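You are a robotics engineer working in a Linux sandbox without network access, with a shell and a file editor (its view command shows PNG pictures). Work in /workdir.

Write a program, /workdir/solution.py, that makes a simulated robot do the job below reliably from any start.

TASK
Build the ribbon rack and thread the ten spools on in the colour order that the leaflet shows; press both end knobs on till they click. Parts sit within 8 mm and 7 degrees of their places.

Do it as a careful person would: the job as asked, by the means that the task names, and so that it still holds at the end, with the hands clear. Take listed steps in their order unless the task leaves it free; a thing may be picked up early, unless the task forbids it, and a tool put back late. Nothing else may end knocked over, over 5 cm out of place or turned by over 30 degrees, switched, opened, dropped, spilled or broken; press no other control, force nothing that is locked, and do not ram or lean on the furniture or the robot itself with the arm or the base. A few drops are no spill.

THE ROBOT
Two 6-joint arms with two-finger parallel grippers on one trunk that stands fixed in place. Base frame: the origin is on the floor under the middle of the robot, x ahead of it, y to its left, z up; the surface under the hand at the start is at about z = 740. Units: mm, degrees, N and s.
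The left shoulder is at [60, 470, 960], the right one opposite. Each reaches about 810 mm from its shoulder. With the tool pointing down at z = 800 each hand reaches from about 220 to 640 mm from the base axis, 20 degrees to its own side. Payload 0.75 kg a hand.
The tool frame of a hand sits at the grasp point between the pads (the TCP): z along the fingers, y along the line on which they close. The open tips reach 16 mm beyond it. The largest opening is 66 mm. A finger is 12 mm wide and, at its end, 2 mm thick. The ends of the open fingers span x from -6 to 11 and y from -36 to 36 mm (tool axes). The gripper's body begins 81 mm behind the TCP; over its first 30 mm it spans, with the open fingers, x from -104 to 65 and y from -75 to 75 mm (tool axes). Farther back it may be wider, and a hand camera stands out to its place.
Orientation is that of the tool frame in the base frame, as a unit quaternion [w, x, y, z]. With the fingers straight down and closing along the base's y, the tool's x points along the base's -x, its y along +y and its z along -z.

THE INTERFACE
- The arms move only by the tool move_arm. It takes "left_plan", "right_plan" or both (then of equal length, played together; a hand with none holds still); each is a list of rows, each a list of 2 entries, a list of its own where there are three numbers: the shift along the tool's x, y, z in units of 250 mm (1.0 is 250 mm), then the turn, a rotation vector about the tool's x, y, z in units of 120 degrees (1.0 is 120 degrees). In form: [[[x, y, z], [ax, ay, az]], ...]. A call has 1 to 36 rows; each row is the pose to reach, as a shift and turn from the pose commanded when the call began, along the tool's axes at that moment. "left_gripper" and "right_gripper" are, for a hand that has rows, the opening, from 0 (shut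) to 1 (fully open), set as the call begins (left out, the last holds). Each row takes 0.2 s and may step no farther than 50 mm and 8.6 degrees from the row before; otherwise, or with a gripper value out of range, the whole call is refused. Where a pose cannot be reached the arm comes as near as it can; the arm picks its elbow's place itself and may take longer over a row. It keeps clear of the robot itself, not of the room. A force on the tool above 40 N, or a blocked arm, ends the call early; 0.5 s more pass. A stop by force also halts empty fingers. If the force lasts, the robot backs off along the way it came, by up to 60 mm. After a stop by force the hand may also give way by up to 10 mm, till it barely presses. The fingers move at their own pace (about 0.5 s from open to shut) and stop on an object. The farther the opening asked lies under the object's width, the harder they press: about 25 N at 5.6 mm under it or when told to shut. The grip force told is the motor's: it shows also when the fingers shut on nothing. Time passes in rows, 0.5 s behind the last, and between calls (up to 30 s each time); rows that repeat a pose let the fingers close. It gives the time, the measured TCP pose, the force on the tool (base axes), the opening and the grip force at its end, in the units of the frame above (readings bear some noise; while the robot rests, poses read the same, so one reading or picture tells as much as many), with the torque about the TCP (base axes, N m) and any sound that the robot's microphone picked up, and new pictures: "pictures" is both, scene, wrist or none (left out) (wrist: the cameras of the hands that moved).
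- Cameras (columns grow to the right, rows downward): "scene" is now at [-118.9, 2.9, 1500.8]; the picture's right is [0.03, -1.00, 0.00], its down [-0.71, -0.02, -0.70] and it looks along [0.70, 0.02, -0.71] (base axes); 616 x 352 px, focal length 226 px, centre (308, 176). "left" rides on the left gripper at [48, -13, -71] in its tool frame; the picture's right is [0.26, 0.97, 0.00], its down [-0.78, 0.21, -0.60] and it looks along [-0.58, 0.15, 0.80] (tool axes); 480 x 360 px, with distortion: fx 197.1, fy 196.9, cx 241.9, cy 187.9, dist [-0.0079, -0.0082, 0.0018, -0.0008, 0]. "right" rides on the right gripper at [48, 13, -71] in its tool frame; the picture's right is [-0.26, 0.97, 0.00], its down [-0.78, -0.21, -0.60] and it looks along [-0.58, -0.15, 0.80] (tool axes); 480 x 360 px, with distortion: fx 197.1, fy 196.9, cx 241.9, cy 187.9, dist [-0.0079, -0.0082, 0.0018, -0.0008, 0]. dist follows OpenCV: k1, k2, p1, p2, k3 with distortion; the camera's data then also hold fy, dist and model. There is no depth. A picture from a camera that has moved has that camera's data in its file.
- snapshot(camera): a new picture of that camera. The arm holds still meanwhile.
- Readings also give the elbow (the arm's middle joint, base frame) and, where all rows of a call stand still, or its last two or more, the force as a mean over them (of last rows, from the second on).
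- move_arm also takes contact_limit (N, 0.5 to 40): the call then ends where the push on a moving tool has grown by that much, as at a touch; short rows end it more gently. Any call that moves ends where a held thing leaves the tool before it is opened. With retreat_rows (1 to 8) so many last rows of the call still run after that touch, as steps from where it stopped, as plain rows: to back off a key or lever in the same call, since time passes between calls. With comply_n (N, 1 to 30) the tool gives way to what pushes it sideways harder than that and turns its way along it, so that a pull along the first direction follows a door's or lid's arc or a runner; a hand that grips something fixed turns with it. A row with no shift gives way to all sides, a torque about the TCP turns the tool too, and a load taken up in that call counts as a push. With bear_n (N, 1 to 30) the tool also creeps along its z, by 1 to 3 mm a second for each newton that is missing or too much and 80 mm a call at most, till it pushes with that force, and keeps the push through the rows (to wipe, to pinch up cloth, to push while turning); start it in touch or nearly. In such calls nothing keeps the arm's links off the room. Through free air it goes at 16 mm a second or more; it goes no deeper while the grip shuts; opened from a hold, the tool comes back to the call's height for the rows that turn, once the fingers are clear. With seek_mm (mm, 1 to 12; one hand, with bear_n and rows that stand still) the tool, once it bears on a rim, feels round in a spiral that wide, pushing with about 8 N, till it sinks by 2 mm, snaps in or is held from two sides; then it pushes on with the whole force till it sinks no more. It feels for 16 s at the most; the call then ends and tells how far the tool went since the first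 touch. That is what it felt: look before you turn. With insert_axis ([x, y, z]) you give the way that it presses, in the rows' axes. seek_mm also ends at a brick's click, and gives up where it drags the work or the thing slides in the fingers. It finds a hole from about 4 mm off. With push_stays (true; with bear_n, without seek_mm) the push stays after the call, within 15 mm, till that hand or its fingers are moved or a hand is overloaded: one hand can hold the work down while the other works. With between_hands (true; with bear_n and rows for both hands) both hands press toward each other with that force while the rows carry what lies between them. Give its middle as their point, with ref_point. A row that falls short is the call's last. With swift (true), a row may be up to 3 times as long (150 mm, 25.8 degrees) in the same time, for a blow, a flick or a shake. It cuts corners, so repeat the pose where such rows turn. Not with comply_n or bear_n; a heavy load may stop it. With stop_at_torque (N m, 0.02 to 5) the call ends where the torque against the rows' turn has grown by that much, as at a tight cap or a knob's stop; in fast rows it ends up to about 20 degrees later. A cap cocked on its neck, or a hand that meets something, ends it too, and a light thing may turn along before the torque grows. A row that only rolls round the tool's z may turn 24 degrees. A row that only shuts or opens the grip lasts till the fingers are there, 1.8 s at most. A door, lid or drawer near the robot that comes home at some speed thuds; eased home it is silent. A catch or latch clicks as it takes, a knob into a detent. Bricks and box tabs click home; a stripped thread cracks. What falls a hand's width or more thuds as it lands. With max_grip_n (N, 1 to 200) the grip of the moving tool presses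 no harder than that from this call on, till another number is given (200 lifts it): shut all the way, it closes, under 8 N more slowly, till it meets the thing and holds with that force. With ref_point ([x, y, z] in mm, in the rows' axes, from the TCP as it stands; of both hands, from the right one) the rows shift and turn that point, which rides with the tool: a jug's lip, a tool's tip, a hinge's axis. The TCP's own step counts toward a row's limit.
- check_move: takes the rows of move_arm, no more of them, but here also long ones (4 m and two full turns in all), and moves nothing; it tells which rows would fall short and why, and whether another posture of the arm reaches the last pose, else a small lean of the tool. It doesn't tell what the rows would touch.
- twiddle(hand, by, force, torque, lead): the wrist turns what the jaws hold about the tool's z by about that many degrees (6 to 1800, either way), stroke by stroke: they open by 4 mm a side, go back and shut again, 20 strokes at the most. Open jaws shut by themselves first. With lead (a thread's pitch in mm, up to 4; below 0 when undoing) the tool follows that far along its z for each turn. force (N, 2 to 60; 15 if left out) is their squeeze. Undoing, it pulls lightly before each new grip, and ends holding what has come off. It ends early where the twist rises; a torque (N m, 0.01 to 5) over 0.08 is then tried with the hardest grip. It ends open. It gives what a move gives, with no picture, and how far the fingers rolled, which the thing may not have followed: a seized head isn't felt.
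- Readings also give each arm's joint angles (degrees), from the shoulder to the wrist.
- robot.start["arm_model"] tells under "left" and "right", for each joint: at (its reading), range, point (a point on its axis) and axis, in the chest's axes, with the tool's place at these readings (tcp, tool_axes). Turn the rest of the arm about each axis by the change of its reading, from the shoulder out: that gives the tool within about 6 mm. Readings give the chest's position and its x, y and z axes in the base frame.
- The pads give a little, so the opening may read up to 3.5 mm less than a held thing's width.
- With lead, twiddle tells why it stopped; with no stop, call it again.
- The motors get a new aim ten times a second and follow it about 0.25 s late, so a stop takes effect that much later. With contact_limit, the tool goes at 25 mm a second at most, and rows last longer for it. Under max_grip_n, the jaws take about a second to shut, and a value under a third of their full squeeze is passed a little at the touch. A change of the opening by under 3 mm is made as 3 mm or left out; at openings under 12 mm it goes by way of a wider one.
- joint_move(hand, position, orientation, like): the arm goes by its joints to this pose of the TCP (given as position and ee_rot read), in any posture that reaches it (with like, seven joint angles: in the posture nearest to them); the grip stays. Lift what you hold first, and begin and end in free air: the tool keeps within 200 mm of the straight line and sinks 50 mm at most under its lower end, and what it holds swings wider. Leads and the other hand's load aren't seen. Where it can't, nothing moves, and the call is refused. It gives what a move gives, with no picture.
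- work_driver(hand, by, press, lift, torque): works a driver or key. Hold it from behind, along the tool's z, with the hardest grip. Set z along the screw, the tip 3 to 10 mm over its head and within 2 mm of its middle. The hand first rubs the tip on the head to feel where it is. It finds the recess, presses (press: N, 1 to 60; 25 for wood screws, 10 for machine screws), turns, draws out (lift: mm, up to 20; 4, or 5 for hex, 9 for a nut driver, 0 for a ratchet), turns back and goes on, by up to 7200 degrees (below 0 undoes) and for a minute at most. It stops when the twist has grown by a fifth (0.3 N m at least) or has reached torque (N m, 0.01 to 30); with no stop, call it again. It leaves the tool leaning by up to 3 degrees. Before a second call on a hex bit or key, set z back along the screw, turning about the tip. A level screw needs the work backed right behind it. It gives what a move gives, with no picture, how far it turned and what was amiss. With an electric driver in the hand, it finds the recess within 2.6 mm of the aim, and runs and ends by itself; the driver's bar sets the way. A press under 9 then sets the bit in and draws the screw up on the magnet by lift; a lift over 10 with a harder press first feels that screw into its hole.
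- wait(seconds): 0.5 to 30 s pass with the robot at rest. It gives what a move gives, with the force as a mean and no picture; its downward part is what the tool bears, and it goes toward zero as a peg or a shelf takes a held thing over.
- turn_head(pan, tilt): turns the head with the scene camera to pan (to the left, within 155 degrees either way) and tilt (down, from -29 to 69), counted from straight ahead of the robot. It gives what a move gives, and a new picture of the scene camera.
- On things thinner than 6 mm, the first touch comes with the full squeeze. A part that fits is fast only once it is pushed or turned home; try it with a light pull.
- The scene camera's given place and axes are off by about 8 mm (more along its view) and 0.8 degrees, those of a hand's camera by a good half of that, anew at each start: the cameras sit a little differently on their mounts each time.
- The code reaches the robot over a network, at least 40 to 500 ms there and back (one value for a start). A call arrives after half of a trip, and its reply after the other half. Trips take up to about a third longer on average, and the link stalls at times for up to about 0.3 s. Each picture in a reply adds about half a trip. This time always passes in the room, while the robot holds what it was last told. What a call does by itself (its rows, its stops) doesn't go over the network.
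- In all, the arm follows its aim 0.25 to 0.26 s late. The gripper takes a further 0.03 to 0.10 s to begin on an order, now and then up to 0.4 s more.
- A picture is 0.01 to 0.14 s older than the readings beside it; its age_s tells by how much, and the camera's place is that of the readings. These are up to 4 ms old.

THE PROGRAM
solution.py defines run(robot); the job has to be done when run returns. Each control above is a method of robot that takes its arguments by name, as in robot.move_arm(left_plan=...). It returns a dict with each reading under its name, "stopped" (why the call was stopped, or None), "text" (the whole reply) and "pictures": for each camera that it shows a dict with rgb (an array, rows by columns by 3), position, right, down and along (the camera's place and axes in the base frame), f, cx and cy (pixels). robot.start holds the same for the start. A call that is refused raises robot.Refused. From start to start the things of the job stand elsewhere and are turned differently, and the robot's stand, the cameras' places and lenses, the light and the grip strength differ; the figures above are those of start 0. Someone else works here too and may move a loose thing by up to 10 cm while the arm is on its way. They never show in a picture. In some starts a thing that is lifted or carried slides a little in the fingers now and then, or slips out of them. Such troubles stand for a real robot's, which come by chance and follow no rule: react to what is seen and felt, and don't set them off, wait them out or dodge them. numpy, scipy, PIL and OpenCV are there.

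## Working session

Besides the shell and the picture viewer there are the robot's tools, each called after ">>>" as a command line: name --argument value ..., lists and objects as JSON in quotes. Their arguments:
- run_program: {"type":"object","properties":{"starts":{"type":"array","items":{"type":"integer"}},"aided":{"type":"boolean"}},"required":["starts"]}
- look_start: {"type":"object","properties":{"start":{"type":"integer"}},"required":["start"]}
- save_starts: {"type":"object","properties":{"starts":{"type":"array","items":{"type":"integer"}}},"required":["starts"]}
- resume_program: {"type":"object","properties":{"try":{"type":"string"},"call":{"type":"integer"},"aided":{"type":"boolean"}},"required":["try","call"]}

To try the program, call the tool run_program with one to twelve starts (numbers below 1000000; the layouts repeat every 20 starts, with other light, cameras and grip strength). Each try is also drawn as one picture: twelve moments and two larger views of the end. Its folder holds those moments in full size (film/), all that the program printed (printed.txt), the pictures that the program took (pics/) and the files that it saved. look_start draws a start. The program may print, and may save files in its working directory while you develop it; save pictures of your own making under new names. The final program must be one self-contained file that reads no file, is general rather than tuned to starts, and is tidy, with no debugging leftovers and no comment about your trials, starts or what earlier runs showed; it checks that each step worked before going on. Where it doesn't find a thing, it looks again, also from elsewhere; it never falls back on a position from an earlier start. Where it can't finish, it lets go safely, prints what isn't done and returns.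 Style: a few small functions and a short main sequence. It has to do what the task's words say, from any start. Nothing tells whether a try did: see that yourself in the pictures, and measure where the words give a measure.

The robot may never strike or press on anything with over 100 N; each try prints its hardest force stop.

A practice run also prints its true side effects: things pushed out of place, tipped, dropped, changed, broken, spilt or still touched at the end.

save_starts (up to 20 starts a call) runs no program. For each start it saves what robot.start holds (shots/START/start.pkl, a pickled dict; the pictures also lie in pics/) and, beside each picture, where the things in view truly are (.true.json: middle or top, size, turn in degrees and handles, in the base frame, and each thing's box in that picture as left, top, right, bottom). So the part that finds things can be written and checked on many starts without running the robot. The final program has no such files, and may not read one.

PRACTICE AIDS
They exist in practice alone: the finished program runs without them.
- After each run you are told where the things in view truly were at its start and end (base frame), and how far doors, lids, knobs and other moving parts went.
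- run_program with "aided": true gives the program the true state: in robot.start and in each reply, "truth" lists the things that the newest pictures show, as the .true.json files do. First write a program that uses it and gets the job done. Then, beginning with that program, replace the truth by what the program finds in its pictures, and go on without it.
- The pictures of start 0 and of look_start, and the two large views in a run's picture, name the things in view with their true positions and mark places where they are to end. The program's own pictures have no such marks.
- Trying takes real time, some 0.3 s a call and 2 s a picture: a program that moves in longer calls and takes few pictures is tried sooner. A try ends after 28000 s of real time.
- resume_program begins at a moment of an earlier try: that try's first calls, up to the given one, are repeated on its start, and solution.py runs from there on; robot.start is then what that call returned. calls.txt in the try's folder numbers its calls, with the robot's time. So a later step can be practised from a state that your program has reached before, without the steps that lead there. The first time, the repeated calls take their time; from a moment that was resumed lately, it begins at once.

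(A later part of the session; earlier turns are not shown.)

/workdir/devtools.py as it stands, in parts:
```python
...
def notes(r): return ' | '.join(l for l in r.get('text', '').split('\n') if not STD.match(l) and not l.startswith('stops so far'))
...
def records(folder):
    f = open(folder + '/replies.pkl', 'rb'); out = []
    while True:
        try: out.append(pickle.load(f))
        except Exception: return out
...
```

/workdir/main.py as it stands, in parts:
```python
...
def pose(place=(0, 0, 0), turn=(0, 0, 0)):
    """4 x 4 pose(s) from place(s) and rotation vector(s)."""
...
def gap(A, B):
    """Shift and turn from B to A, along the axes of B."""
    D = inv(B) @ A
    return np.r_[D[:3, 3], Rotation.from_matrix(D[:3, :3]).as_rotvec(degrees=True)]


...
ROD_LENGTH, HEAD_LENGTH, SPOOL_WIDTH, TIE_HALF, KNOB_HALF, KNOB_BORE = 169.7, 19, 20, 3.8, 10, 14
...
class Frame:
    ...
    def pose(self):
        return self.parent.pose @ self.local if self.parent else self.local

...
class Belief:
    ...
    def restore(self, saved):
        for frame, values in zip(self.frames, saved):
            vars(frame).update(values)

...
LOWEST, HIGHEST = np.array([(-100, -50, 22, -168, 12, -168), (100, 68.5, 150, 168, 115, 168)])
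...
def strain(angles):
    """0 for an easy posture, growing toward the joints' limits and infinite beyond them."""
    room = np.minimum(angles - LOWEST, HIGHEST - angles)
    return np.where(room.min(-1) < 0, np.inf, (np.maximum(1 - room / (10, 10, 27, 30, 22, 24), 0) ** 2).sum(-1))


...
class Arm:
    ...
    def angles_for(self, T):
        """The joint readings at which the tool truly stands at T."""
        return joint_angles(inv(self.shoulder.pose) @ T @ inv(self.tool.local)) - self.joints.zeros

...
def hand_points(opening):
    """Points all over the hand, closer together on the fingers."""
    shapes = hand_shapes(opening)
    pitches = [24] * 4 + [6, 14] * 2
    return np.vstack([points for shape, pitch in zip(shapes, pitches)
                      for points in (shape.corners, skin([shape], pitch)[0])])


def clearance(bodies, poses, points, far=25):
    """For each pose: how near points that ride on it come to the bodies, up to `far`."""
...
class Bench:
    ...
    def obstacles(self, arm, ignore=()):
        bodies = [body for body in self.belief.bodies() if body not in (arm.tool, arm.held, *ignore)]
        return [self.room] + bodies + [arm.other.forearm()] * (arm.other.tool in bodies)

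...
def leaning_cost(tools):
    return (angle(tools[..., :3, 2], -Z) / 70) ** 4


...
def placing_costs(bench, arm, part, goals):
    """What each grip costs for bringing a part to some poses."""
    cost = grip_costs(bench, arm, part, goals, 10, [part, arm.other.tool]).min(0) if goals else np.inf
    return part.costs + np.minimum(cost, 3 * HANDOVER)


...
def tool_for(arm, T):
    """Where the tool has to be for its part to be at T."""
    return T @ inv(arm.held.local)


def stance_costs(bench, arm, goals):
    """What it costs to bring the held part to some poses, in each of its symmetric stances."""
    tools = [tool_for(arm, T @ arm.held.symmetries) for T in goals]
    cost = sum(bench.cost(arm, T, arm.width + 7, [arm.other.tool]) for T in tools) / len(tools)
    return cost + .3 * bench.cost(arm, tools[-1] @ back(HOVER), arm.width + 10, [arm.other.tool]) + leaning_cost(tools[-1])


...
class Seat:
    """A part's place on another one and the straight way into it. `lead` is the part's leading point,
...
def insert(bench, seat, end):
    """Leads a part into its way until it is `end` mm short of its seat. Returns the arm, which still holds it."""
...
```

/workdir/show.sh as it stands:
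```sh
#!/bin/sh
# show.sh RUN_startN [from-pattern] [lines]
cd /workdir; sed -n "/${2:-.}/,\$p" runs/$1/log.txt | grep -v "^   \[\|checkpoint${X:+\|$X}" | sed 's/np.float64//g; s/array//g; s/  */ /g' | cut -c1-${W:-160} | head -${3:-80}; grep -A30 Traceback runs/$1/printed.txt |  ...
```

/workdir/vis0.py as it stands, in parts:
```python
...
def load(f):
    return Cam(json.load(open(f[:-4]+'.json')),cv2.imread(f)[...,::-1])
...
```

View /workdir/view/a.png

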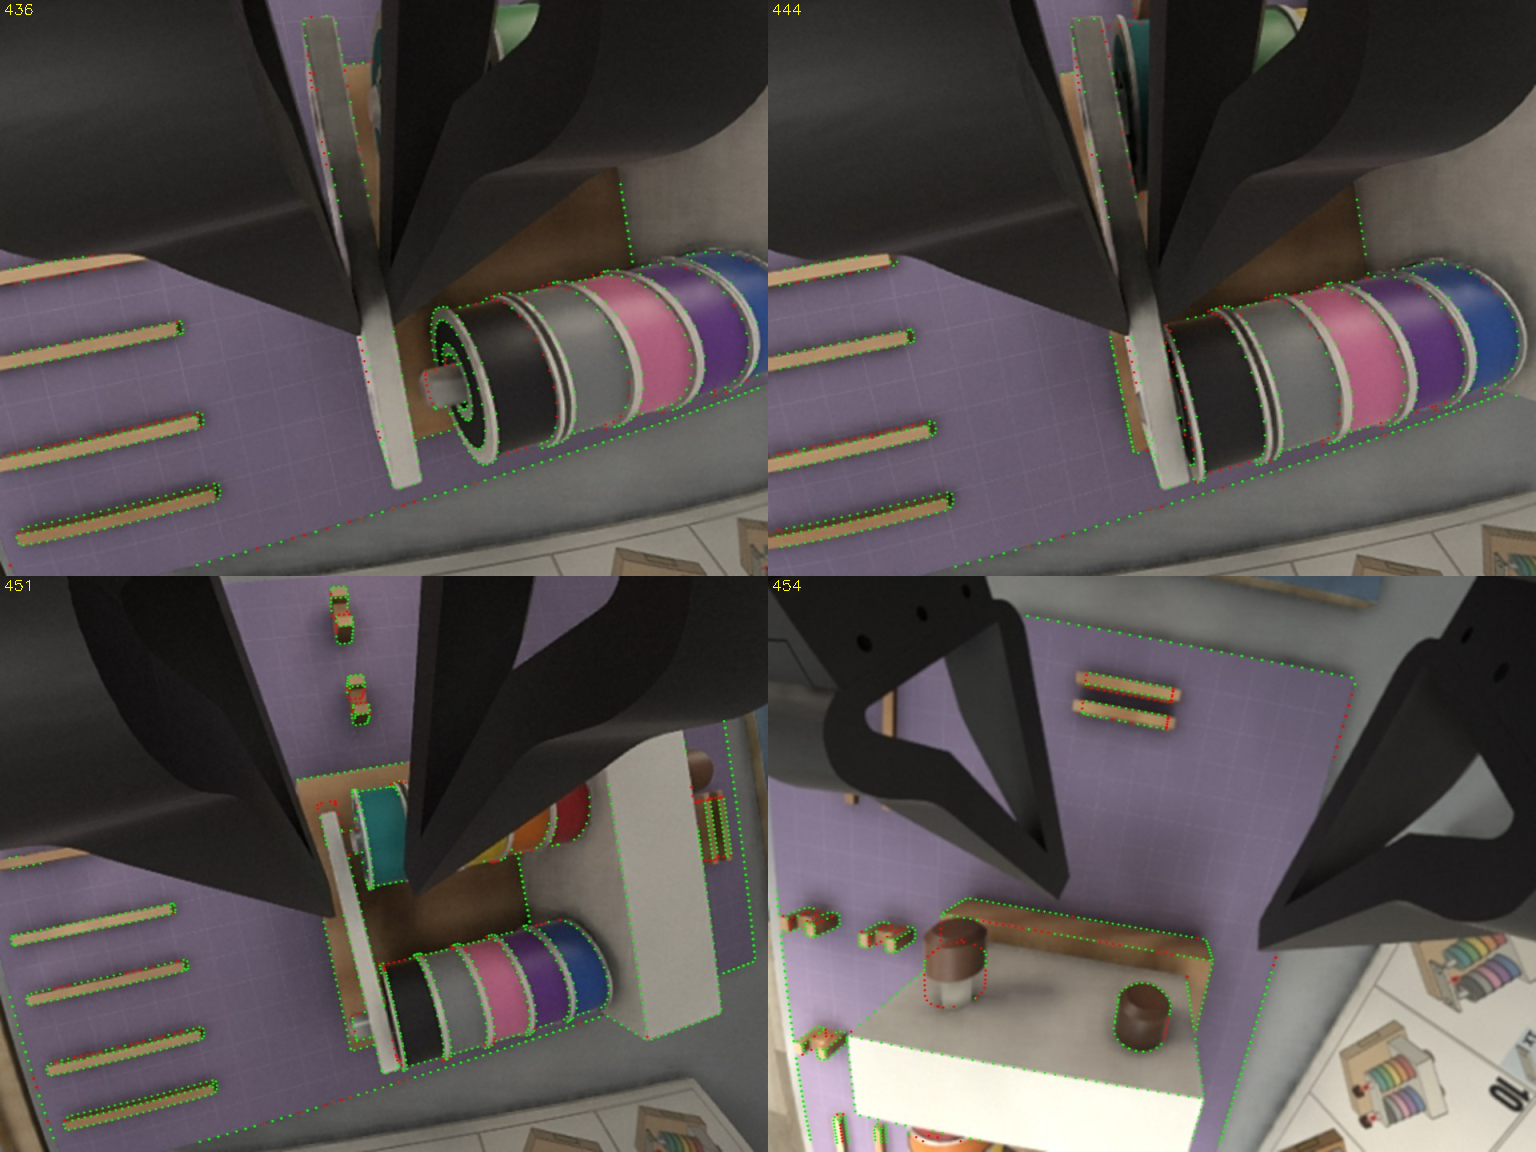

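```bash
cd /workdir && X='advance to [0-9]' W=170 ./show.sh 036_start1009 '##### fit_tie' 100
```

```text
##### fit_tie time 636.4
== push home rod
[372] left camera 0.4s kit:509/0.80/0.89 rod:39/0.77/0.57 green:22/0.91/0.23! purple:20/0.35/0.14! pink:20/0.30/0.24!
 [372-372] confirm ('rod', True, ([43.25, 22.69, 69.61, 1.19, 0.01, -0.4 ]))
 [372-375] approach ('left', (0.8), ([-0. , -0.74, -0.67]), ([-1.21, 3.72, -0.53]))
 [375-376] feed 6: left 3.5
[381] left camera 0.5s kit:560/0.83/0.89 rod:38/0.76/0.57 green:24/0.71/0.22! purple:20/0.65/0.18! blue:16/0.50/0.19! pink:26/0.58/0.17!
 [369-381] push_home 1.2
== push home rod
[383] left camera 0.4s kit:516/0.73/0.85 rod:35/0.91/0.70
 [383-383] confirm ('rod', True, ([-43.16, 23.57, 69.82, 1.03, -0.01, 0.49]))
 [383-386] approach ('left', (0.8), ([ 0.01, -0.74, -0.67]), ([0.87, 5.58, 0.18]))
 [386-388] feed 7: left 2.8
[393] left camera 0.4s kit:503/0.73/0.85 rod:35/0.71/0.72
 [381-393] push_home 1.7
== pick tie bar
 choose 0.5s left tool z [ 0.17 0.01 -0.98] x [-0.98 -0. -0.17] at [14.78 -0. 20.76]
[394] left camera 0.6s kit:170/0.94/0.88 tie:97/0.71/0.86
 [394-394] confirm ('tie bar', True, ([ 5.21, 175.95, 15.89, 0.11, -1.07, 179.98]))
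[395] left camera 0.2s kit:104/0.88/0.87 tie:95/0.85/0.88
 [394-398] grasp ('left', 7.1)
[399] left camera 0.7s kit:120/0.91/0.85 tie:70/0.77/0.84
 held [-10.7 -0.1 22.9] [ -0.29 -57.3 -0.17] base [-0.2 1.2 -0.9] upr [-0.2 1.1]
== hand over tie bar
[400] left camera 0.4s kit:784/0.88/0.76 tie:68/0.87/0.68
 held [-10.7 -0.2 22.9] [ -0.23 -57.3 -0.11] base [-0.2 1.1 -0.4] upr [-0.2 0.8]
[401] right camera 0.4s kit:254/0.88/0.73 tie:41/1.00/0.77
 held [-10.6 -0.1 22.8] [ -0.29 -57.3 -0.11] base [ 0. 0.6 -0.3] upr [-0.2 0.9]
[402] right camera 0.3s kit:261/0.89/0.81 tie:58/0.90/0.65
 held [-10.6 -0.1 22.8] [ -0.29 -57.3 -0.11] base [-0.1 0.6 -0.2] upr [-0.2 1. ]
 [401-405] grasp ('right', 7.1)
[409] right camera 0.5s kit:250/0.89/0.82 tie:61/0.87/0.43 knob:30/0.27/0.67!
 held [-7.4 -0.1 13.8] [ 0.06 -57.3 0.23] base [-0.1 0.5 -0.2] upr [-0.2 1.1]
 [399-409] hand_over right
== hand over tie bar
[410] right camera 0.3s kit:269/0.87/0.83 tie:63/0.86/0.51
 held [-7.4 -0.1 13.8] [ -0.06 -57.3 0.4 ] base [-0.2 0.4 -0.2] upr [-0.2 1.1]
[411] left camera 0.2s kit:756/0.90/0.74 tie:26/0.92/0.71
 held [-7.4 -0.2 14.5] [ -0.11 -57.3 0.4 ] base [-0.1 0.4 -0.1] upr [-0.2 1.1]
[412] left camera 0.2s kit:771/0.92/0.74 tie:34/0.97/0.82
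 held [-7.2 -0.1 14.1] [ -0.11 -57.3 0.29] base [-0.2 0.4 -0.1] upr [-0.2 1.1]
 [411-417] grasp ('left', 7.1)
[421] left camera 0.2s kit:762/0.90/0.78 tie:52/0.85/0.59
 held [-29. -0. 16.1] [-0.11 57.3 0.74] base [-0.2 0.4 -0.1] upr [-0.2 1.1]
 [409-421] hand_over left
!! [421] FAILURE in fit_tie: no hand reaches there @ ['fit_tie', 'thread', 'insert', 'bring', 'best']
== recover False
##### fit_tie time 793.5
== push home rod
== hand over tie bar
[424] left camera 0.1s kit:0/0.00/-1.00? tie:52/0.85/0.58 rod:0/0.00/-1.00?
 held [-28.6 -0.1 15.9] [-0.17 57.3 0.69] base [-0.2 0.4 -0.1] upr [-0.2 1.1]
[426] right camera 0.4s kit:375/0.91/0.84 tie:29/1.00/0.94 rod:14/0.71/-1.00?
 held [-28.6 -0.1 15.9] [-0.17 57.3 0.69] base [ 0. 0.3 -0.2] upr [-0.2 1. ]
[427] right camera 0.4s kit:144/0.91/0.61 tie:28/1.00/0.89 rod:14/0.71/-1.00?
 held [-28.6 -0.1 15.8] [-0.17 57.3 0.69] base [ 0.2 0.2 -0.2] upr [-0.2 1. ]
 [426-431] grasp ('right', 6.9)
[435] right camera 0.6s kit:293/0.94/0.79 tie:68/0.90/0.91 rod:18/0.72/0.71
 held [-2. -0.2 12.8] [ 0.23 57.3 0.4 ] base [-0. -0.1 -0.1] upr [-0.2 1. ]
 [423-435] hand_over right
[438] left camera 0.3s kit:508/0.81/0.85 tie:0/0.00/-1.00? rod:41/0.78/0.51
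 held [-2. -0.2 12.7] [ 0.23 57.3 0.4 ] base [-0.2 -0. -0.1] upr [-0.2 1. ]
 [438-438] confirm ('rod', True, ([43.21, 21.84, 69.74, 0.87, 0.01, -0.51]))
 [423-438] push_home 0.8
== push home rod
[439] left camera 0.2s kit:632/0.84/0.85 tie:0/0.00/-1.00? rod:42/0.86/0.68
 held [-2. -0.2 12.7] [ 0.23 57.3 0.4 ] base [-0.3 -0.1 -0. ] upr [-0.1 1. ]
 [439-439] confirm ('rod', True, ([-43.01, 21.55, 69.54, 0.6 , 0. , -0.14]))
 [438-439] push_home 0.5
== hand over tie bar
[442] right camera 0.4s kit:312/0.93/0.80 tie:70/0.86/0.88 rod:32/0.69/0.50
 held [-2. -0.2 13. ] [ 0.11 57.3 0.4 ] base [-0.3 -0.1 -0. ] upr [-0.1 1. ]
[443] left camera 0.1s kit:10/1.00/-1.00? tie:17/0.82/0.88 rod:0/0.00/-1.00?
 held [-2. -0.3 13. ] [ 0. 57.3 0.34] base [-0.3 -0.1 -0. ] upr [-0.1 1. ]
[444] left camera 0.1s kit:14/1.00/-1.00? tie:31/0.77/0.84 rod:0/0.00/-1.00?
 held [-2. -0.3 13. ] [-0. 57.3 0.34] base [-0.3 -0.1 -0. ] upr [-0.1 1. ]
 [443-447] grasp ('left', 7.1)
[452] left camera 0.1s kit:20/0.95/0.55 tie:49/0.88/0.64 rod:0/0.00/-1.00?
 held [-28.3 -0.2 16.3] [-0.11 57.3 0.17] base [-0.3 -0.1 -0. ] upr [-0.1 1. ]
 [439-452] hand_over left
== hand over tie bar
[453] left camera 0.2s kit:775/0.94/0.70 tie:51/0.86/0.68 rod:0/0.00/-1.00?
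 held [-28.6 -0.1 16.4] [-0.11 57.3 0.34] base [-0.3 -0.2 -0. ] upr [-0.1 1.1]
[454] right camera 0.4s kit:300/0.93/0.81 tie:18/0.94/0.82 rod:4/1.00/-1.00?
 held [-28.6 -0.1 16.4] [-0.06 57.3 0.17] base [-0.3 -0.2 -0. ] upr [-0.1 1.1]
[455] right camera 0.4s kit:254/0.89/0.83 tie:33/0.85/0.74 rod:3/1.00/-1.00?
 held [-28.6 -0. 16.3] [-0. 57.3 0.11] base [-0.3 -0.2 -0. ] upr [-0.1 1.1]
 [454-458] grasp ('right', 7.1)
[462] right camera 0.6s kit:239/0.90/0.80 tie:63/0.86/0.57 rod:7/0.29/-1.00?
 held [-7.6 0. 15.1] [ -0.52 -57.3 0.57] base [-0.3 -0.1 -0.1] upr [-0.1 1.1]
 [452-462] hand_over right
!! [462] FAILURE in fit_tie: no hand reaches there @ ['fit_tie', 'thread', 'insert', 'bring', 'best']
== recover True
== put down tie bar
##### fit_tie time 930.3
== push home rod
[470] left camera 0.5s kit:526/0.82/0.82 rod:38/0.76/0.44 green:21/0.76/0.22! purple:20/0.90/0.17! pink:28/0.50/0.18!
 [470-470] confirm ('rod', True, ([43.23, 21.96, 69.77, 0.91, 0.01, -0.5 ]))
 [468-470] push_home 1.0
== push home rod
```

```bash
cd /workdir && cat > t50.py <<'E'
from devtools import *
import main as m
from main import *
for ck in ('409', '421', '435', '462'):
    bench = restore(f'036_start1009/ck/{ck}.pkl')
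    arm = next(a for a in bench.arms if a.held)
    tips = np.mean([(rod.local @ (0, -ROD_LENGTH, 0, 1))[:3] for rod in bench.rods], axis=0)
    depth = KNOB_BORE + 2 * TIE_HALF + 1
    print(ck, arm.side, 'hold', gap(inv(arm.held.local), np.eye(4)), 'zeros', arm.joints.zeros, gap(arm.shoulder.local, arm.origin))
    for lean in (0, -7, 7, -12, 12):
        seat = Seat(bench.tie, bench.upright, tips + (depth - TIE_HALF) * Y, Y, TIE_HALF, depth, 3.5, lean)
        goals = seat.goals()
        print(lean, 'placing', [placing_costs(bench, a, bench.tie, goals).min().round(1) for a in bench.arms], 'stance', stance_costs(bench, arm, goals))
        if lean == 0:
          for T in goals:
            tools = tool_for(arm, T @ arm.held.symmetries); k = leaning_cost(tools).argmin()
            print('   ', tools[k, :3, 3], tools[k, :3, 2], arm.angles_for(tools[k]), strain(arm.angles_for(tools[k])), clearance(bench.obstacles(arm, [arm.other.tool]), tools[k:k+1], hand_points(15)))
E
OMP_NUM_THREADS=1 python t50.py
```

```text
409 right hold [  5.81  -0.18 -14.55 -76.04   0.32 162.97] zeros [ 0.93  0.19 -0.27 -3.02 -0.94  2.35] [-0.2   1.01 -0.54 -0.15 -0.09  0.08]
0 placing [np.float64(12.0), np.float64(12.0)] stance [inf inf inf inf]
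    [585.34 -15.33 834.64] [-0.76  0.01 -0.64] [ 32.66  78.26  11.5   37.07 130.36  43.  ] inf [3.6]
    [585.36  27.26 835.53] [-0.76  0.01 -0.64] [ 35.08  78.2   11.5   38.68 129.02  45.59] inf [-0.68]
-7 placing [np.float64(12.0), np.float64(12.0)] stance [inf inf inf inf]
7 placing [np.float64(12.0), np.float64(12.0)] stance [inf inf inf inf]
-12 placing [np.float64(12.0), np.float64(4.5)] stance [inf inf inf inf]
12 placing [np.float64(12.0), np.float64(2.4)] stance [inf inf inf inf]
421 left hold [ -25.76   -0.23   20.83    0.06 -170.05   -1.1 ] zeros [-0.09 -0.55  0.11  0.09 -1.99  0.78] [-1.9  -0.11 -0.29  0.03  0.37 -0.01]
0 placing [np.float64(12.0), np.float64(12.0)] stance [inf inf inf inf]
    [553.86 -15.81 840.79] [-0.17  0.03 -0.98] [-42.92  72.88  11.12  -5.16 106.68 -44.82] inf [11.67]
    [553.85  26.78 841.74] [-0.17  0.03 -0.98] [-40.35  72.54  11.12  -4.79 107.23 -42.22] inf [-5.28]
-7 placing [np.float64(12.0), np.float64(12.0)] stance [inf inf inf inf]
7 placing [np.float64(12.0), np.float64(12.0)] stance [inf inf inf inf]
-12 placing [np.float64(12.0), np.float64(4.5)] stance [inf inf inf inf]
12 placing [np.float64(12.0), np.float64(2.3)] stance [inf inf inf inf]
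435 right hold [  6.26   0.07 -11.3   -0.46 -19.99   0.13] zeros [ 0.92  0.12 -0.26 -3.02 -0.93  2.35] [-0.25  1.2  -0.69 -0.17 -0.06  0.08]
0 placing [np.float64(12.0), np.float64(12.0)] stance [inf inf inf inf]
    [586.18 -15.56 831.71] [-0.34  0.01 -0.94] [  36.16   73.98   11.49   16.46  110.63 -142.56] inf [7.26]
    [586.13  27.04 832.56] [-0.34  0.01 -0.94] [  38.68   74.07   11.49   17.1   109.94 -139.99] inf [3.46]
-7 placing [np.float64(12.0), np.float64(12.0)] stance [inf inf inf inf]
7 placing [np.float64(12.0), np.float64(12.0)] stance [inf inf inf inf]
-12 placing [np.float64(12.0), np.float64(4.4)] stance [inf inf inf inf]
12 placing [np.float64(12.0), np.float64(2.3)] stance [inf inf inf inf]
462 right hold [   6.64   -0.18  -15.56   75.59   -1.17 -163.13] zeros [ 0.92  0.08 -0.23 -3.01 -0.92  2.38] [-0.26  1.29 -0.77 -0.18 -0.05  0.08]
0 placing [np.float64(12.0), np.float64(12.0)] stance [inf inf inf inf]
    [586.74 -15.49 835.65] [-0.76  0.   -0.65] [ 32.65  78.18  11.46  36.53 130.47  43.02] inf [4.05]
    [586.59  27.1  836.59] [-0.76  0.   -0.65] [ 35.08  78.12  11.46  38.15 129.15  45.64] inf [-0.13]
-7 placing [np.float64(12.0), np.float64(12.0)] stance [inf inf inf inf]
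7 placing [np.float64(12.0), np.float64(4.2)] stance [ inf  inf  inf 2.63]
-12 placing [np.float64(12.0), np.float64(4.5)] stance [inf inf inf inf]
12 placing [np.float64(12.0), np.float64(2.1)] stance [inf inf inf inf]
```

```bash
cd /workdir && X='advance to [0-9]' W=170 ./show.sh 036_start1009 '##### fit_knob rod knob time 1182' 150 | grep -v "held"
```

```text
##### fit_knob rod knob time 1182.7
== push home rod
[578] left camera 0.3s kit:619/0.84/0.84 rod:41/0.90/0.64
 [578-578] confirm ('rod', True, ([-43.09, 22.07, 69.72, 0.91, -0.01, 0.39]))
 [578-581] approach ('left', (0.7), ([ 0.01, -0.74, -0.67]), ([-0.53, 5.59, -0.69]))
 [581-583] feed 5: left 3.1
[588] left camera 0.3s kit:619/0.84/0.83 rod:42/0.86/0.71
 [577-588] push_home 1.0
== pick knob
 choose 1.6s left tool z [ 0. -0.27 -0.96] x [ 0.01 -0.96 0.27] at [ 0. 0.62 13.52]
[589] left camera 0.2s kit:351/0.98/0.90 knob:37/0.76/0.73
 [589-589] confirm ('knob', True, ([-150.19, 172.78, 11.81, -0.53, -0. , 0.54]))
[590] left camera 0.2s kit:215/0.89/0.92 knob:38/0.63/0.65
 [589-595] grasp ('left', 22.4)
[596] left camera 0.2s kit:234/0.91/0.92 knob:21/0.95/0.45
[597] left camera 0.4s kit:287/0.91/0.88 knob:22/0.95/0.45
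[598] left camera 0.5s kit:275/0.90/0.90 knob:22/0.95/0.44
[599] left camera 0.5s kit:247/0.89/0.91 knob:22/0.91/0.45
 advance to -2: at 0.1 [-2. -0.2] tilt [-0.2 0.1 0.1] F [ 12.8 -16.3 -3.7] 
 advance to -5: at -1.9 [-3.4 0.1] tilt [-0.1 0.2 -0.3] F [ 12.6 -16. -4.1] 
 advance to -8: at -4.7 [-3.9 0.8] tilt [-0.1 0.2 -0.3] F [ 11.8 -15.3 -4.6] 
[605] left camera 0.4s kit:194/0.96/0.91 knob:22/0.95/0.52
[606] left camera 0.4s kit:311/0.94/0.89 tie:40/0.07/0.51! knob:22/0.95/0.43
== witness
[607] right camera 0.5s kit:689/0.88/0.81 knob:10/1.00/-1.00?
[609] left camera 0.4s kit:247/0.89/0.90 tie:43/0.26/0.56! knob:22/0.82/0.48
[610] left camera 0.4s kit:232/0.89/0.91 tie:46/0.28/0.51! knob:22/0.91/0.45
 advance to -2: at -1.9 [-0.8 -0. ] tilt [ 0.4 0. -0.2] F [ 12.7 -15.5 -3.5] 
 advance to -5: at -5.5 [-0. -1.] tilt [ 0. 0. -0.2] F [ 13.1 -14.5 -2.8] 
 advance to -8: at -6.5 [-1.3 -0.1] tilt [-0.2 -0.1 -0.4] F [ 11.8 -14.9 -3.4] 
[616] left camera 0.4s kit:175/0.94/0.91 knob:21/1.00/0.53
 [616-620] feed 9: left 3.0
 [620-622] borne True
[625] left camera 0.4s kit:516/0.84/0.87 knob:38/0.42/0.28?
[626] left camera 0.4s kit:832/0.86/0.85 knob:36/0.11/0.31!
[627] left camera 0.4s kit:554/0.85/0.85 knob:35/0.03/0.20!
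!! [627] FAILURE in confirm: the knob is not where it should be @ ['confirm']
== recover False
== find knob
[630] left camera 0.5s kit:1130/0.90/0.83 rod:16/0.25/0.34!
[631] left camera 0.5s kit:1072/0.90/0.85
 [631-631] locate (([ -45.99, -172.98, 10.34, -22.49, 113.88, -114.13]), (0.69))
[633] right camera 0.5s kit:571/0.89/0.85 knob:25/0.60/0.76
 [629-633] find [ -46.31 -172.96 10.46 -21.18 115.67 -111.29]
##### fit_knob rod knob time 1302.7
== push home rod
[635] left camera 0.5s kit:492/0.73/0.85 rod:35/0.86/0.69
 [635-635] confirm ('rod', True, ([-42.79, 31.64, 70.06, 0.99, 0.01, -0.61]))
 [635-639] approach ('left', (0.8), ([-0.01, -0.74, -0.67]), ([ 1.13, 4.86, -0.91]))
 [639-646] feed 15: left 3.9
[651] left camera 0.5s kit:472/0.74/0.86 rod:35/0.69/0.72
 [633-651] push_home 2.2
== pick knob
 choose 1.0s right tool z [ 0.1 0.73 -0.67] x [-0.06 -0.67 -0.74] at [ 4.95 -12.9 8.57]
[653] right camera 0.4s kit:383/0.87/0.87 knob:37/0.46/0.56
 [653-653] confirm ('knob', True, ([ -46.33, -173.29, 12.11, -18.84, 114.63, -110.63]))
[654] right camera 0.4s kit:231/0.80/0.85 knob:40/0.42/0.46
 [653-657] grasp ('right', 22.7)
[658] right camera 1.1s kit:389/0.79/0.88 knob:28/0.36/0.42?
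[660] right camera 0.7s kit:395/0.82/0.80 tie:60/0.12/0.77! rod:15/0.20/0.78! knob:26/0.31/0.52? teal:33/0.12/0.40!
[661] right camera 0.7s kit:389/0.79/0.82 tie:69/0.14/0.77! knob:26/0.62/0.51 teal:39/0.23/0.35!
[662] right camera 0.8s kit:406/0.82/0.81 tie:79/0.15/0.77! knob:25/0.52/0.52 teal:38/0.16/0.35!
 advance to -2: at -0.4 [ 1.6 -0.3] tilt [ 0. -0. 0.] F [-14.7 -8.6 2.1] 
 advance to -5: at -2.2 [ 4.9 -0.6] tilt [-0.1 -0.3 -0.5] F [-14.1 -9.9 2.9] 
 advance to -8: at -5.1 [ 3.8 -0.9] tilt [-0.2 0.1 -0.6] F [-13.8 -10.9 2.3] 
[668] right camera 4.0s kit:419/0.86/0.80 tie:91/0.18/0.80! knob:25/0.40/0.55
 [668-680] feed 8: left 3.2
 [680-682] borne False
[683] right camera 6.1s kit:411/0.83/0.82 rod:16/0.00/0.54! knob:24/0.38/0.47? green:29/0.24/0.36! teal:40/0.25/0.57!
!! [683] FAILURE in fit_knob: the knob missed the rod @ ['fit_knob', 'thread', 'withdraw']
== recover True
== put down knob
##### fit_knob rod knob time 1427.0
== push home rod
[692] left camera 1.2s kit:655/0.85/0.84 rod:42/0.86/0.67 knob:38/0.03/0.11!
 [692-692] confirm ('rod', True, ([-43.15, 32.27, 70.04, 1.73, -0. , 0.22]))
 [692-695] approach ('left', (0.7), ([ 0.01, -0.73, -0.68]), ([-0.43, 3.62, 0.45]))
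 [695-700] feed 15: left 3.4
[705] left camera 0.3s kit:612/0.85/0.82 rod:42/0.83/0.70 knob:38/0.03/0.12!
 [690-705] push_home 1.1
== pick knob
 choose 2.2s right tool z [ 0.82 0.3 -0.49] x [0.46 0.17 0.87] at [ 7.88 -8.25 -4.55]
[708] right camera 0.5s kit:898/0.88/0.81 knob:39/0.23/0.19!
[709] right camera 0.4s kit:507/0.81/0.87 knob:35/0.57/0.59
 [708-709] confirm ('knob', False, ([-167.05, -140.29, 15.74, -44.46, 95.52, -99.23]))
[711] right camera 0.4s kit:566/0.80/0.85 knob:36/0.42/0.48
 [710-715] grasp ('right', 20.0)
[716] right camera 0.8s kit:563/0.91/0.84 knob:15/0.33/0.39? green:21/0.14/0.25! orange:19/0.00/0.27! teal:22/0.14/0.23! yellow:21/0.14/0.27!
[717] right camera 1.3s kit:187/0.75/0.90 knob:15/0.40/0.48
[718] right camera 1.3s kit:175/0.74/0.89 knob:15/0.53/0.53
[719] right camera 1.1s kit:165/0.73/0.90 knob:15/0.33/0.49?
 advance to -2: at 1.0 [ 0.9 -1. ] tilt [-0.4 -0. -0.1] F [-12.9 -12.3 2.4] 
 advance to -5: at -0.2 [ 3.1 -0.7] tilt [-0.2 -0.1 -0.4] F [-13.3 -12.1 1.7] BLOCKED
== feel
 advance to -6: at -1.1 [ 2. -0.1] tilt [-0.1 0.5 -0.3] F [-12.4 -11.5 2.3] BLOCKED
 advance to -6: at -1.6 [ 4.3 -1.7] tilt [-0.3 0.1 -0.4] F [-14. -11.9 4. ] BLOCKED
 advance to -6: at -3.9 [ 1.5 -4.3] tilt [-0.1 0.1 -0.1] F [-12.7 -11.2 1.4] 
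 [723-726] feel [ 1.08 0.09 -1.45]
 advance to -8: at -4.8 [ 2.6 -3. ] tilt [-0.3 0.1 -0.2] F [-13. -11. 1.5] 
[728] right camera 5.0s kit:127/0.62/0.91 knob:16/0.62/0.52
[729] right camera 1.3s kit:293/0.76/0.88 knob:18/0.39/0.50?
== witness
[730] left camera 1.4s kit:802/0.93/0.85 tie:47/0.28/0.73! knob:34/0.35/0.55?
[732] right camera 1.3s kit:270/0.73/0.90 knob:17/0.47/0.51
[733] right camera 1.2s kit:386/0.71/0.86 knob:17/0.47/0.50
 advance to -2: at -1.2 [ 0.2 -0.3] tilt [ 0. -0. 0.2] F [-11. -6.9 3.9] 
 advance to -5: at -2.3 [ 1.9 -1.1] tilt [-0.2 -0.1 -0.1] F [-10.6 -8.8 4.3] 
 advance to -8: at -3.8 [ 4.9 -1.1] tilt [-0.1 0.1 -0.6] F [-12.6 -10.7 4.1] BLOCKED
== feel
 advance to -10: at -6.3 [ 2.5 -2.1] tilt [-0.3 0.4 -0.5] F [-9.1 -6.8 2.7] 
 advance to -10: at -8.9 [3.4 2.1] tilt [ 0.1 -0.2 -0. ] F [-10.2 -7.6 2. ] 
 [738-740] feel [ 1.44 -0.04 0.48]
[741] right camera 5.0s kit:389/0.69/0.83 knob:17/0.53/0.52 teal:19/0.11/0.33!
 [741-742] feed 4: left 3.9
 [742-744] borne False
[745] right camera 7.3s kit:391/0.68/0.87 knob:15/0.67/0.47
!! [745] FAILURE in fit_knob: the knob missed the rod @ ['fit_knob', 'thread', 'withdraw']
== recover False
##### fit_knob rod knob time 1575.0
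== push home rod
[750] left camera 0.5s kit:528/0.73/0.84 rod:35/0.91/0.66 knob:6/1.00/-1.00?
 [750-750] confirm ('rod', True, ([-43.41, 37.76, 69.65, 0.58, -0.01, 0.75]))
```

```bash
cd /workdir && cat > t50.py <<'E'
from devtools import *
import main as m
from main import *
bench = restore(f'036_start1009/ck/393.pkl'); tie = bench.tie
print(bench.right.robot, [s.local[1,3].round(1) for s in bench.rods[1].threaded])
tips = np.mean([(rod.local @ (0, -ROD_LENGTH, 0, 1))[:3] for rod in bench.rods], axis=0)
depth = KNOB_BORE + 2 * TIE_HALF + 1
for arm in bench.arms:
  for lean in (0, 7, 12, -12):
    seat = Seat(bench.tie, bench.upright, tips + (depth - TIE_HALF) * Y, Y, TIE_HALF, depth, 3.5, lean)
    goals = seat.goals()
    tools = np.array([(T @ tie.symmetries[:, None] @ tie.grips).reshape(-1, 4, 4) for T in goals])
    q = arm.angles_for(tools); over = np.maximum(q - HIGHEST, LOWEST - q).max(0)
    ok = np.flatnonzero((over.max(1) < 4) & (tools[1][:, 2, 2] < -.2))
    room = np.array([clearance(bench.obstacles(arm, [tie, arm.other.tool]), t[ok], hand_points(18)) for t in tools])
    score = np.minimum(room.min(0), -over[ok].max(1))
    print(arm.side, lean, len(ok))
    for k in np.argsort(-score)[:4]:
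        j = ok[k]; print('   at', (inv(seat.pose()) @ tools[1][j])[:3, 3].round(0), 'z', tools[1][j][:3, 2], 'x', tools[1][j][:3, 0], 'q', q[0][j].round(0), q[1][j].round(0)[1:3], 'room', room[:, k].round(1))
E
OMP_NUM_THREADS=1 python t50.py; python - <<'E'
import pickle
s = pickle.load(open('/workdir/shots/0/start.pkl','rb')); print(s['arm_model']['left']['range'])
E
```

```text
None [np.float64(-68.8), np.float64(-90.1), np.float64(-110.0), np.float64(-129.0), np.float64(-152.9)]
left 0 27
   at [-40.   0.  15.] z [ 0.77  0.02 -0.64] x [-0.64  0.02 -0.77] q [-56.  65.  38.  51.  58. -78.] [55. 59.] room [ 5.5 -5.9]
   at [-8.  0. 13.] z [ 0.87  0.01 -0.5 ] x [ 0.5  -0.02  0.87] q [-55.  72.  31.  62.  56.  96.] [60. 55.] room [-0.4 -5.9]
   at [-40.   0.  15.] z [ 0.77  0.02 -0.64] x [ 0.64 -0.02  0.77] q [-56.  66.  38.  51.  59. 102.] [55. 59.] room [ 5.6 -6. ]
   at [-18.   0.  15.] z [ 0.77  0.02 -0.64] x [-0.64  0.02 -0.77] q [-54.  72.  25.  48.  61. -71.] [58. 52.] room [ 4.4 -6.1]
left 7 4
   at [-42.  -2.  13.] z [ 0.87  0.07 -0.49] x [ 0.5  -0.12  0.86] q [-58.  69.  38.  65.  61.  96.] [58. 59.] room [ 5.9 -5.2]
   at [-42.  -2.  13.] z [ 0.87  0.07 -0.49] x [-0.5   0.12 -0.86] q [-58.  69.  38.  65.  61. -84.] [58. 59.] room [ 5.8 -5.2]
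   at [-42.  -0.   4.] z [ 0.87  0.07 -0.49] x [ 0.5  -0.12  0.86] q [-58.  70.  38.  66.  61.  95.] [59. 59.] room [ 5.  -7.4]
   at [-42.  -0.   4.] z [ 0.87  0.07 -0.49] x [-0.5   0.12 -0.86] q [-58.  69.  39.  66.  61. -85.] [59. 59.] room [ 4.9 -7.5]
left 12 8
   at [-34.  13.   3.] z [ 0.26 -0.94 -0.22] x [-0.97 -0.25 -0.06] q [ -33.   61.   69. -115.   47.   47.] [57. 77.] room [-18.  -19.6]
   at [-30.  14.   3.] z [ 0.   -0.97 -0.23] x [1. 0. 0.] q [ -29.   69.   50.  -92.   60. -155.] [64. 60.] room [-11.  -20.4]
   at [-30.  14.   3.] z [ 0.   -0.97 -0.23] x [-1. -0. -0.] q [-29.  69.  50. -92.  60.  25.] [65. 60.] room [-12.8 -20.4]
   at [-4. 13.  3.] z [ 0.26 -0.94 -0.22] x [0.97 0.25 0.06] q [ -31.   65.   59. -108.   46. -141.] [61. 68.] room [-15.3 -20.6]
left -12 83
   at [-4.  4. 17.] z [ 0.64 -0.14 -0.75] x [-0.76 -0.12 -0.63] q [-49.  68.  29.  30.  54. -66.] [56. 53.] room [ 0.4 -0.5]
   at [-4.  4. 17.] z [ 0.64 -0.14 -0.75] x [0.76 0.12 0.63] q [-49.  68.  29.  30.  55. 114.] [56. 52.] room [ 0.4 -0.7]
   at [ 2.  4. 17.] z [ 0.64 -0.14 -0.75] x [-0.76 -0.12 -0.63] q [-49.  70.  24.  29.  56. -64.] [57. 50.] room [3.2 2.3]
   at [-10.   4.  17.] z [ 0.64 -0.14 -0.75] x [0.76 0.12 0.63] q [-50.  66.  33.  31.  53. 112.] [55. 55.] room [ 0.3 -1.8]
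right 0 24
   at [-40.   0.  15.] z [ 0.77  0.02 -0.64] x [-0.64  0.02 -0.77] q [ 53.  55.  58. -53.  48.  85.] [66. 37.] room [ 5.5 -5.9]
   at [-40.   0.  15.] z [ 0.77  0.02 -0.64] x [ 0.64 -0.02  0.77] q [ 53.  55.  58. -53.  48. -95.] [66. 37.] room [ 5.6 -6. ]
   at [-42.   0.  13.] z [ 0.87  0.01 -0.5 ] x [-0.5   0.02 -0.87] q [ 55.  56.  63. -72.  48. 103.] [65. 45.] room [ 4.6 -6.4]
   at [-42.   0.  13.] z [ 0.87  0.01 -0.5 ] x [ 0.5  -0.02  0.87] q [ 55.  56.  63. -72.  48. -77.] [65. 45.] room [ 4.5 -6.5]
right 7 60
   at [-6. -2. 15.] z [ 0.77  0.09 -0.63] x [ 0.64 -0.11  0.76] q [ 49.  57.  55. -51.  41. -94.] [68. 32.] room [6.1 0.3]
   at [-6. -2. 15.] z [ 0.77  0.09 -0.63] x [-0.64  0.11 -0.76] q [ 49.  57.  55. -51.  42.  86.] [68. 32.] room [4.5 0.3]
   at [-12.  -2.  15.] z [ 0.77  0.09 -0.63] x [ 0.64 -0.11  0.76] q [ 50.  56.  57. -52.  41. -93.] [67. 35.] room [ 6.6 -0.8]
   at [-22.  -2.  17.] z [ 0.64  0.11 -0.76] x [ 0.76 -0.09  0.64] q [  48.   55.   53.  -33.   45. -110.] [67. 28.] room [ 7.2 -1.1]
right 12 80
   at [-0. -3. 15.] z [ 0.77  0.15 -0.62] x [ 0.64 -0.17  0.75] q [ 48.  56.  57. -53.  36. -89.] [66. 37.] room [7.6 3.1]
   at [-10.  -4.  17.] z [ 0.64  0.18 -0.74] x [ 0.76 -0.15  0.63] q [  46.   55.   55.  -31.   39. -109.] [66. 33.] room [9.5 2.7]
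   at [-0. -3. 15.] z [ 0.77  0.15 -0.62] x [-0.64  0.17 -0.75] q [ 48.  56.  57. -53.  36.  91.] [66. 37.] room [6.6 2.5]
   at [-10.  -4.  17.] z [ 0.64  0.18 -0.74] x [-0.76  0.15 -0.63] q [ 46.  55.  55. -31.  40.  71.] [66. 33.] room [9.4 2. ]
right -12 0
[[-175.0, 175.0], [-104.0, 70.0], [0.0, 0.0], [2.0, 178.0], [-175.0, 175.0], [-105.0, 126.0], [-175.0, 175.0]]
```

```bash
cd /workdir && cat > t51.py <<'E'
from devtools import *
from main import *
import sys
for run in sorted(glob.glob('runs/0[23]*')):
    if not os.path.exists(run + '/replies.pkl'): continue
    R = records(run)
    for k, (n, kw, r) in enumerate(R):
        if k and ('blocked' in r['text'] or 'heard' in r['text']):
            print(run[5:], k, [x for x in kw if 'plan' in x], notes(r)[:150], R[k-1][2]['left_contact_force'], R[k-1][2]['right_contact_force'])
E
python t51.py | cut -c1-260; grep -A3 "together" runs/036_start1009/log.txt | grep -v "^   \[" | cut -c1-150 | head -20; python - <<'E'
import sys; sys.path.insert(0,'/workdir')
from devtools import *
R = records('/workdir/runs/036_start1017'); print(R[518][2]['text'])
for k in range(511, 522): print(k, [np.round(np.array(R[k][1][s + '_plan'][-1][0]) * 250, 1) for s in ('left', 'right')])
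E
```

```text
030_start0 21 ['left_plan', 'right_plan'] heard: snap [-3.5, 10.2, -1.4] [0.7, -10.9, -3.6]
031_start8 390 ['left_plan', 'right_plan'] heard: snap [2.8, 9.7, -2.6] [14.0, -4.0, -5.5]
031_start8 442 ['left_plan', 'right_plan'] heard: snap [7.8, 6.8, -2.2] [-6.1, -12.9, 0.2]
035_start0 480 ['left_plan', 'right_plan'] heard: snap [3.8, 13.0, 2.0] [7.8, -7.3, -5.8]
035_start0 545 ['left_plan', 'right_plan'] heard: snap [2.7, 9.6, -5.3] [-0.9, -11.3, 1.7]
035_start15 413 ['right_plan'] heard: thud [2.7, -0.6, 0.4] [-1.0, -0.8, 0.4]
035_start17 617 ['left_plan', 'right_plan'] heard: snap [14.8, 7.0, -1.6] [7.9, -6.6, 0.0]
035_start17 675 ['left_plan', 'right_plan'] heard: snap [3.2, 15.2, 2.1] [6.5, -13.5, -3.0]
035_start19 499 ['left_plan', 'right_plan'] heard: snap [5.6, 13.2, 2.4] [11.9, -8.1, -4.3]
035_start19 555 ['left_plan', 'right_plan'] heard: snap [0.5, 7.6, -4.1] [-2.3, -10.5, -1.2]
035_start5 498 ['left_plan', 'right_plan'] heard: snap [-1.4, 11.6, 2.4] [5.6, -9.0, 0.7]
035_start5 612 ['left_plan', 'right_plan'] heard: snap [0.7, 13.3, -5.5] [7.8, -6.5, -0.6]
035_start9 679 ['left_plan', 'right_plan'] heard: snap [8.2, 6.4, 0.6] [-2.9, -10.4, -0.5]
035_start9 754 ['left_plan', 'right_plan'] heard: snap [0.8, 8.9, -2.6] [7.9, -2.9, -2.8]
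036_start1009 558 ['left_plan', 'right_plan'] heard: snap [-4.6, 7.8, 0.5] [11.6, 2.0, -0.7]
036_start1017 518 ['left_plan', 'right_plan'] stopped in row 5 (left hand): the arm was blocked (hand on something outside); the commanded pose is now the measured one [-3.0, 18.0, -0.1] [-0.7, -15.2, 0.1]
036_start1017 519 ['left_plan', 'right_plan'] heard: snap | stopped in row 6 (left hand): the arm was blocked (hand on something outside); the commanded pose is now the measured one [-5.8, 2.0, 0.9] [-5.5, -3.7, 1.0]
  [555] together F [ 2.9  1.5 -0.7] at [ 1.6  2.1 -0.7] F [ 6.4  3.5 -1.9] at [-4.5 -1.2  4.1]
  [556] together F [ 5.   3.1 -1.4] at [ 2.   1.4 -0.1] F [ 1. -3.  0.] at [-3.4 -1.   2.8]
  [557] together F [-4.6  7.8  0.5] at [ 1.8  1.2 -0.1] F [11.6  2.  -0.7] at [-4.5 -1.6  3.9]
  [558] move_arm {} None :: heard: snap
  [558] together F [-2.9 10.4  0.8] at [2.3 1.1 1.6] F [-0.2 -9.1  0.2] at [-2.3 -2.   2.6]
  [559] together F [-7.5  7.8  0. ] at [2.9 1.  2.8] F [ 0.7 -2.7  0.8] at [-2.2 -1.6  2.6]
  [560] together F [-11.2   4.2   1. ] at [3.1 0.5 4.3] F [12.2  6.6 -2.4] at [-3.  -1.1  1.4]
  [554-560] squeeze 1
time: 981.4
left_position: [618.9, 168.3, 836.6]
left_ee_rot: [-0.237, -0.624, 0.662, -0.34]
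left_contact_force: [-5.8, 2.0, 0.9]
left_wrist_torque: [-0.06, -0.09, 0.08]
left_opening: 0.0
left_finger_force: 24.8
left_joint angles: [15.9, 55.3, 0.0, 57.1, 54.6, 57.5, 75.6]
left_elbow: [329.9, 393.0, 1082.0]
right_position: [611.1, -54.4, 820.4]
right_ee_rot: [-0.451, 0.724, -0.509, -0.117]
right_contact_force: [-5.5, -3.7, 1.0]
right_wrist_torque: [0.06, 0.0, -0.12]
right_opening: 0.0
right_finger_force: 23.7
right_joint angles: [27.9, 59.0, 0.0, 56.6, 65.9, 36.7, -127.9]
right_elbow: [314.2, -335.0, 1062.8]
left joints allow a turn about the tool's z of: [250.0, -100.0]
right joints allow a turn about the tool's z of: [300.0, -40.0]
chest position: [-0.1, 0.2, 960.0]
chest axes: [[1.0, 0.0, 0.0], [0.0, 1.0, 0.0], [0.0, 0.0, 1.0]]
head pan, tilt: [-0.1, 54.9]
stops so far: 1
stopped in row 5 (left hand): the arm was blocked (hand on something outside); the commanded pose is now the measured one
511 [array([ 7.7,  1.4, -1.3]), array([ 0.6, -8.3, -6.8])]
512 [array([8.3, 5.6, 7.1]), array([-11.1,   5.2,   5.1])]
513 [array([8.2, 5.5, 7. ]), array([-11.1,   5.2,   5.2])]
514 [array([8.2, 5.5, 7.1]), array([-11.1,   5.2,   5.2])]
515 [array([8.4, 6.2, 7. ]), array([-11.1,   5.2,   5.2])]
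516 [array([8.4, 6.2, 7.1]), array([-11.1,   5.2,   5.3])]
517 [array([8.3, 5.8, 6.9]), array([-11. ,   5.3,   5.3])]
518 [array([8.2, 6.9, 6.7]), array([-11. ,   5.3,   5.3])]
519 [array([83.7, 46.2, 45.8]), array([-102.2,   31.4,   28.7])]
520 [array([52.3, 19.2, 21.3]), array([-54.5,  10. ,  14.3])]
521 [array([-20.5, -22.1, -30.5]), array([ 44.2, -19.2, -22.8])]
```

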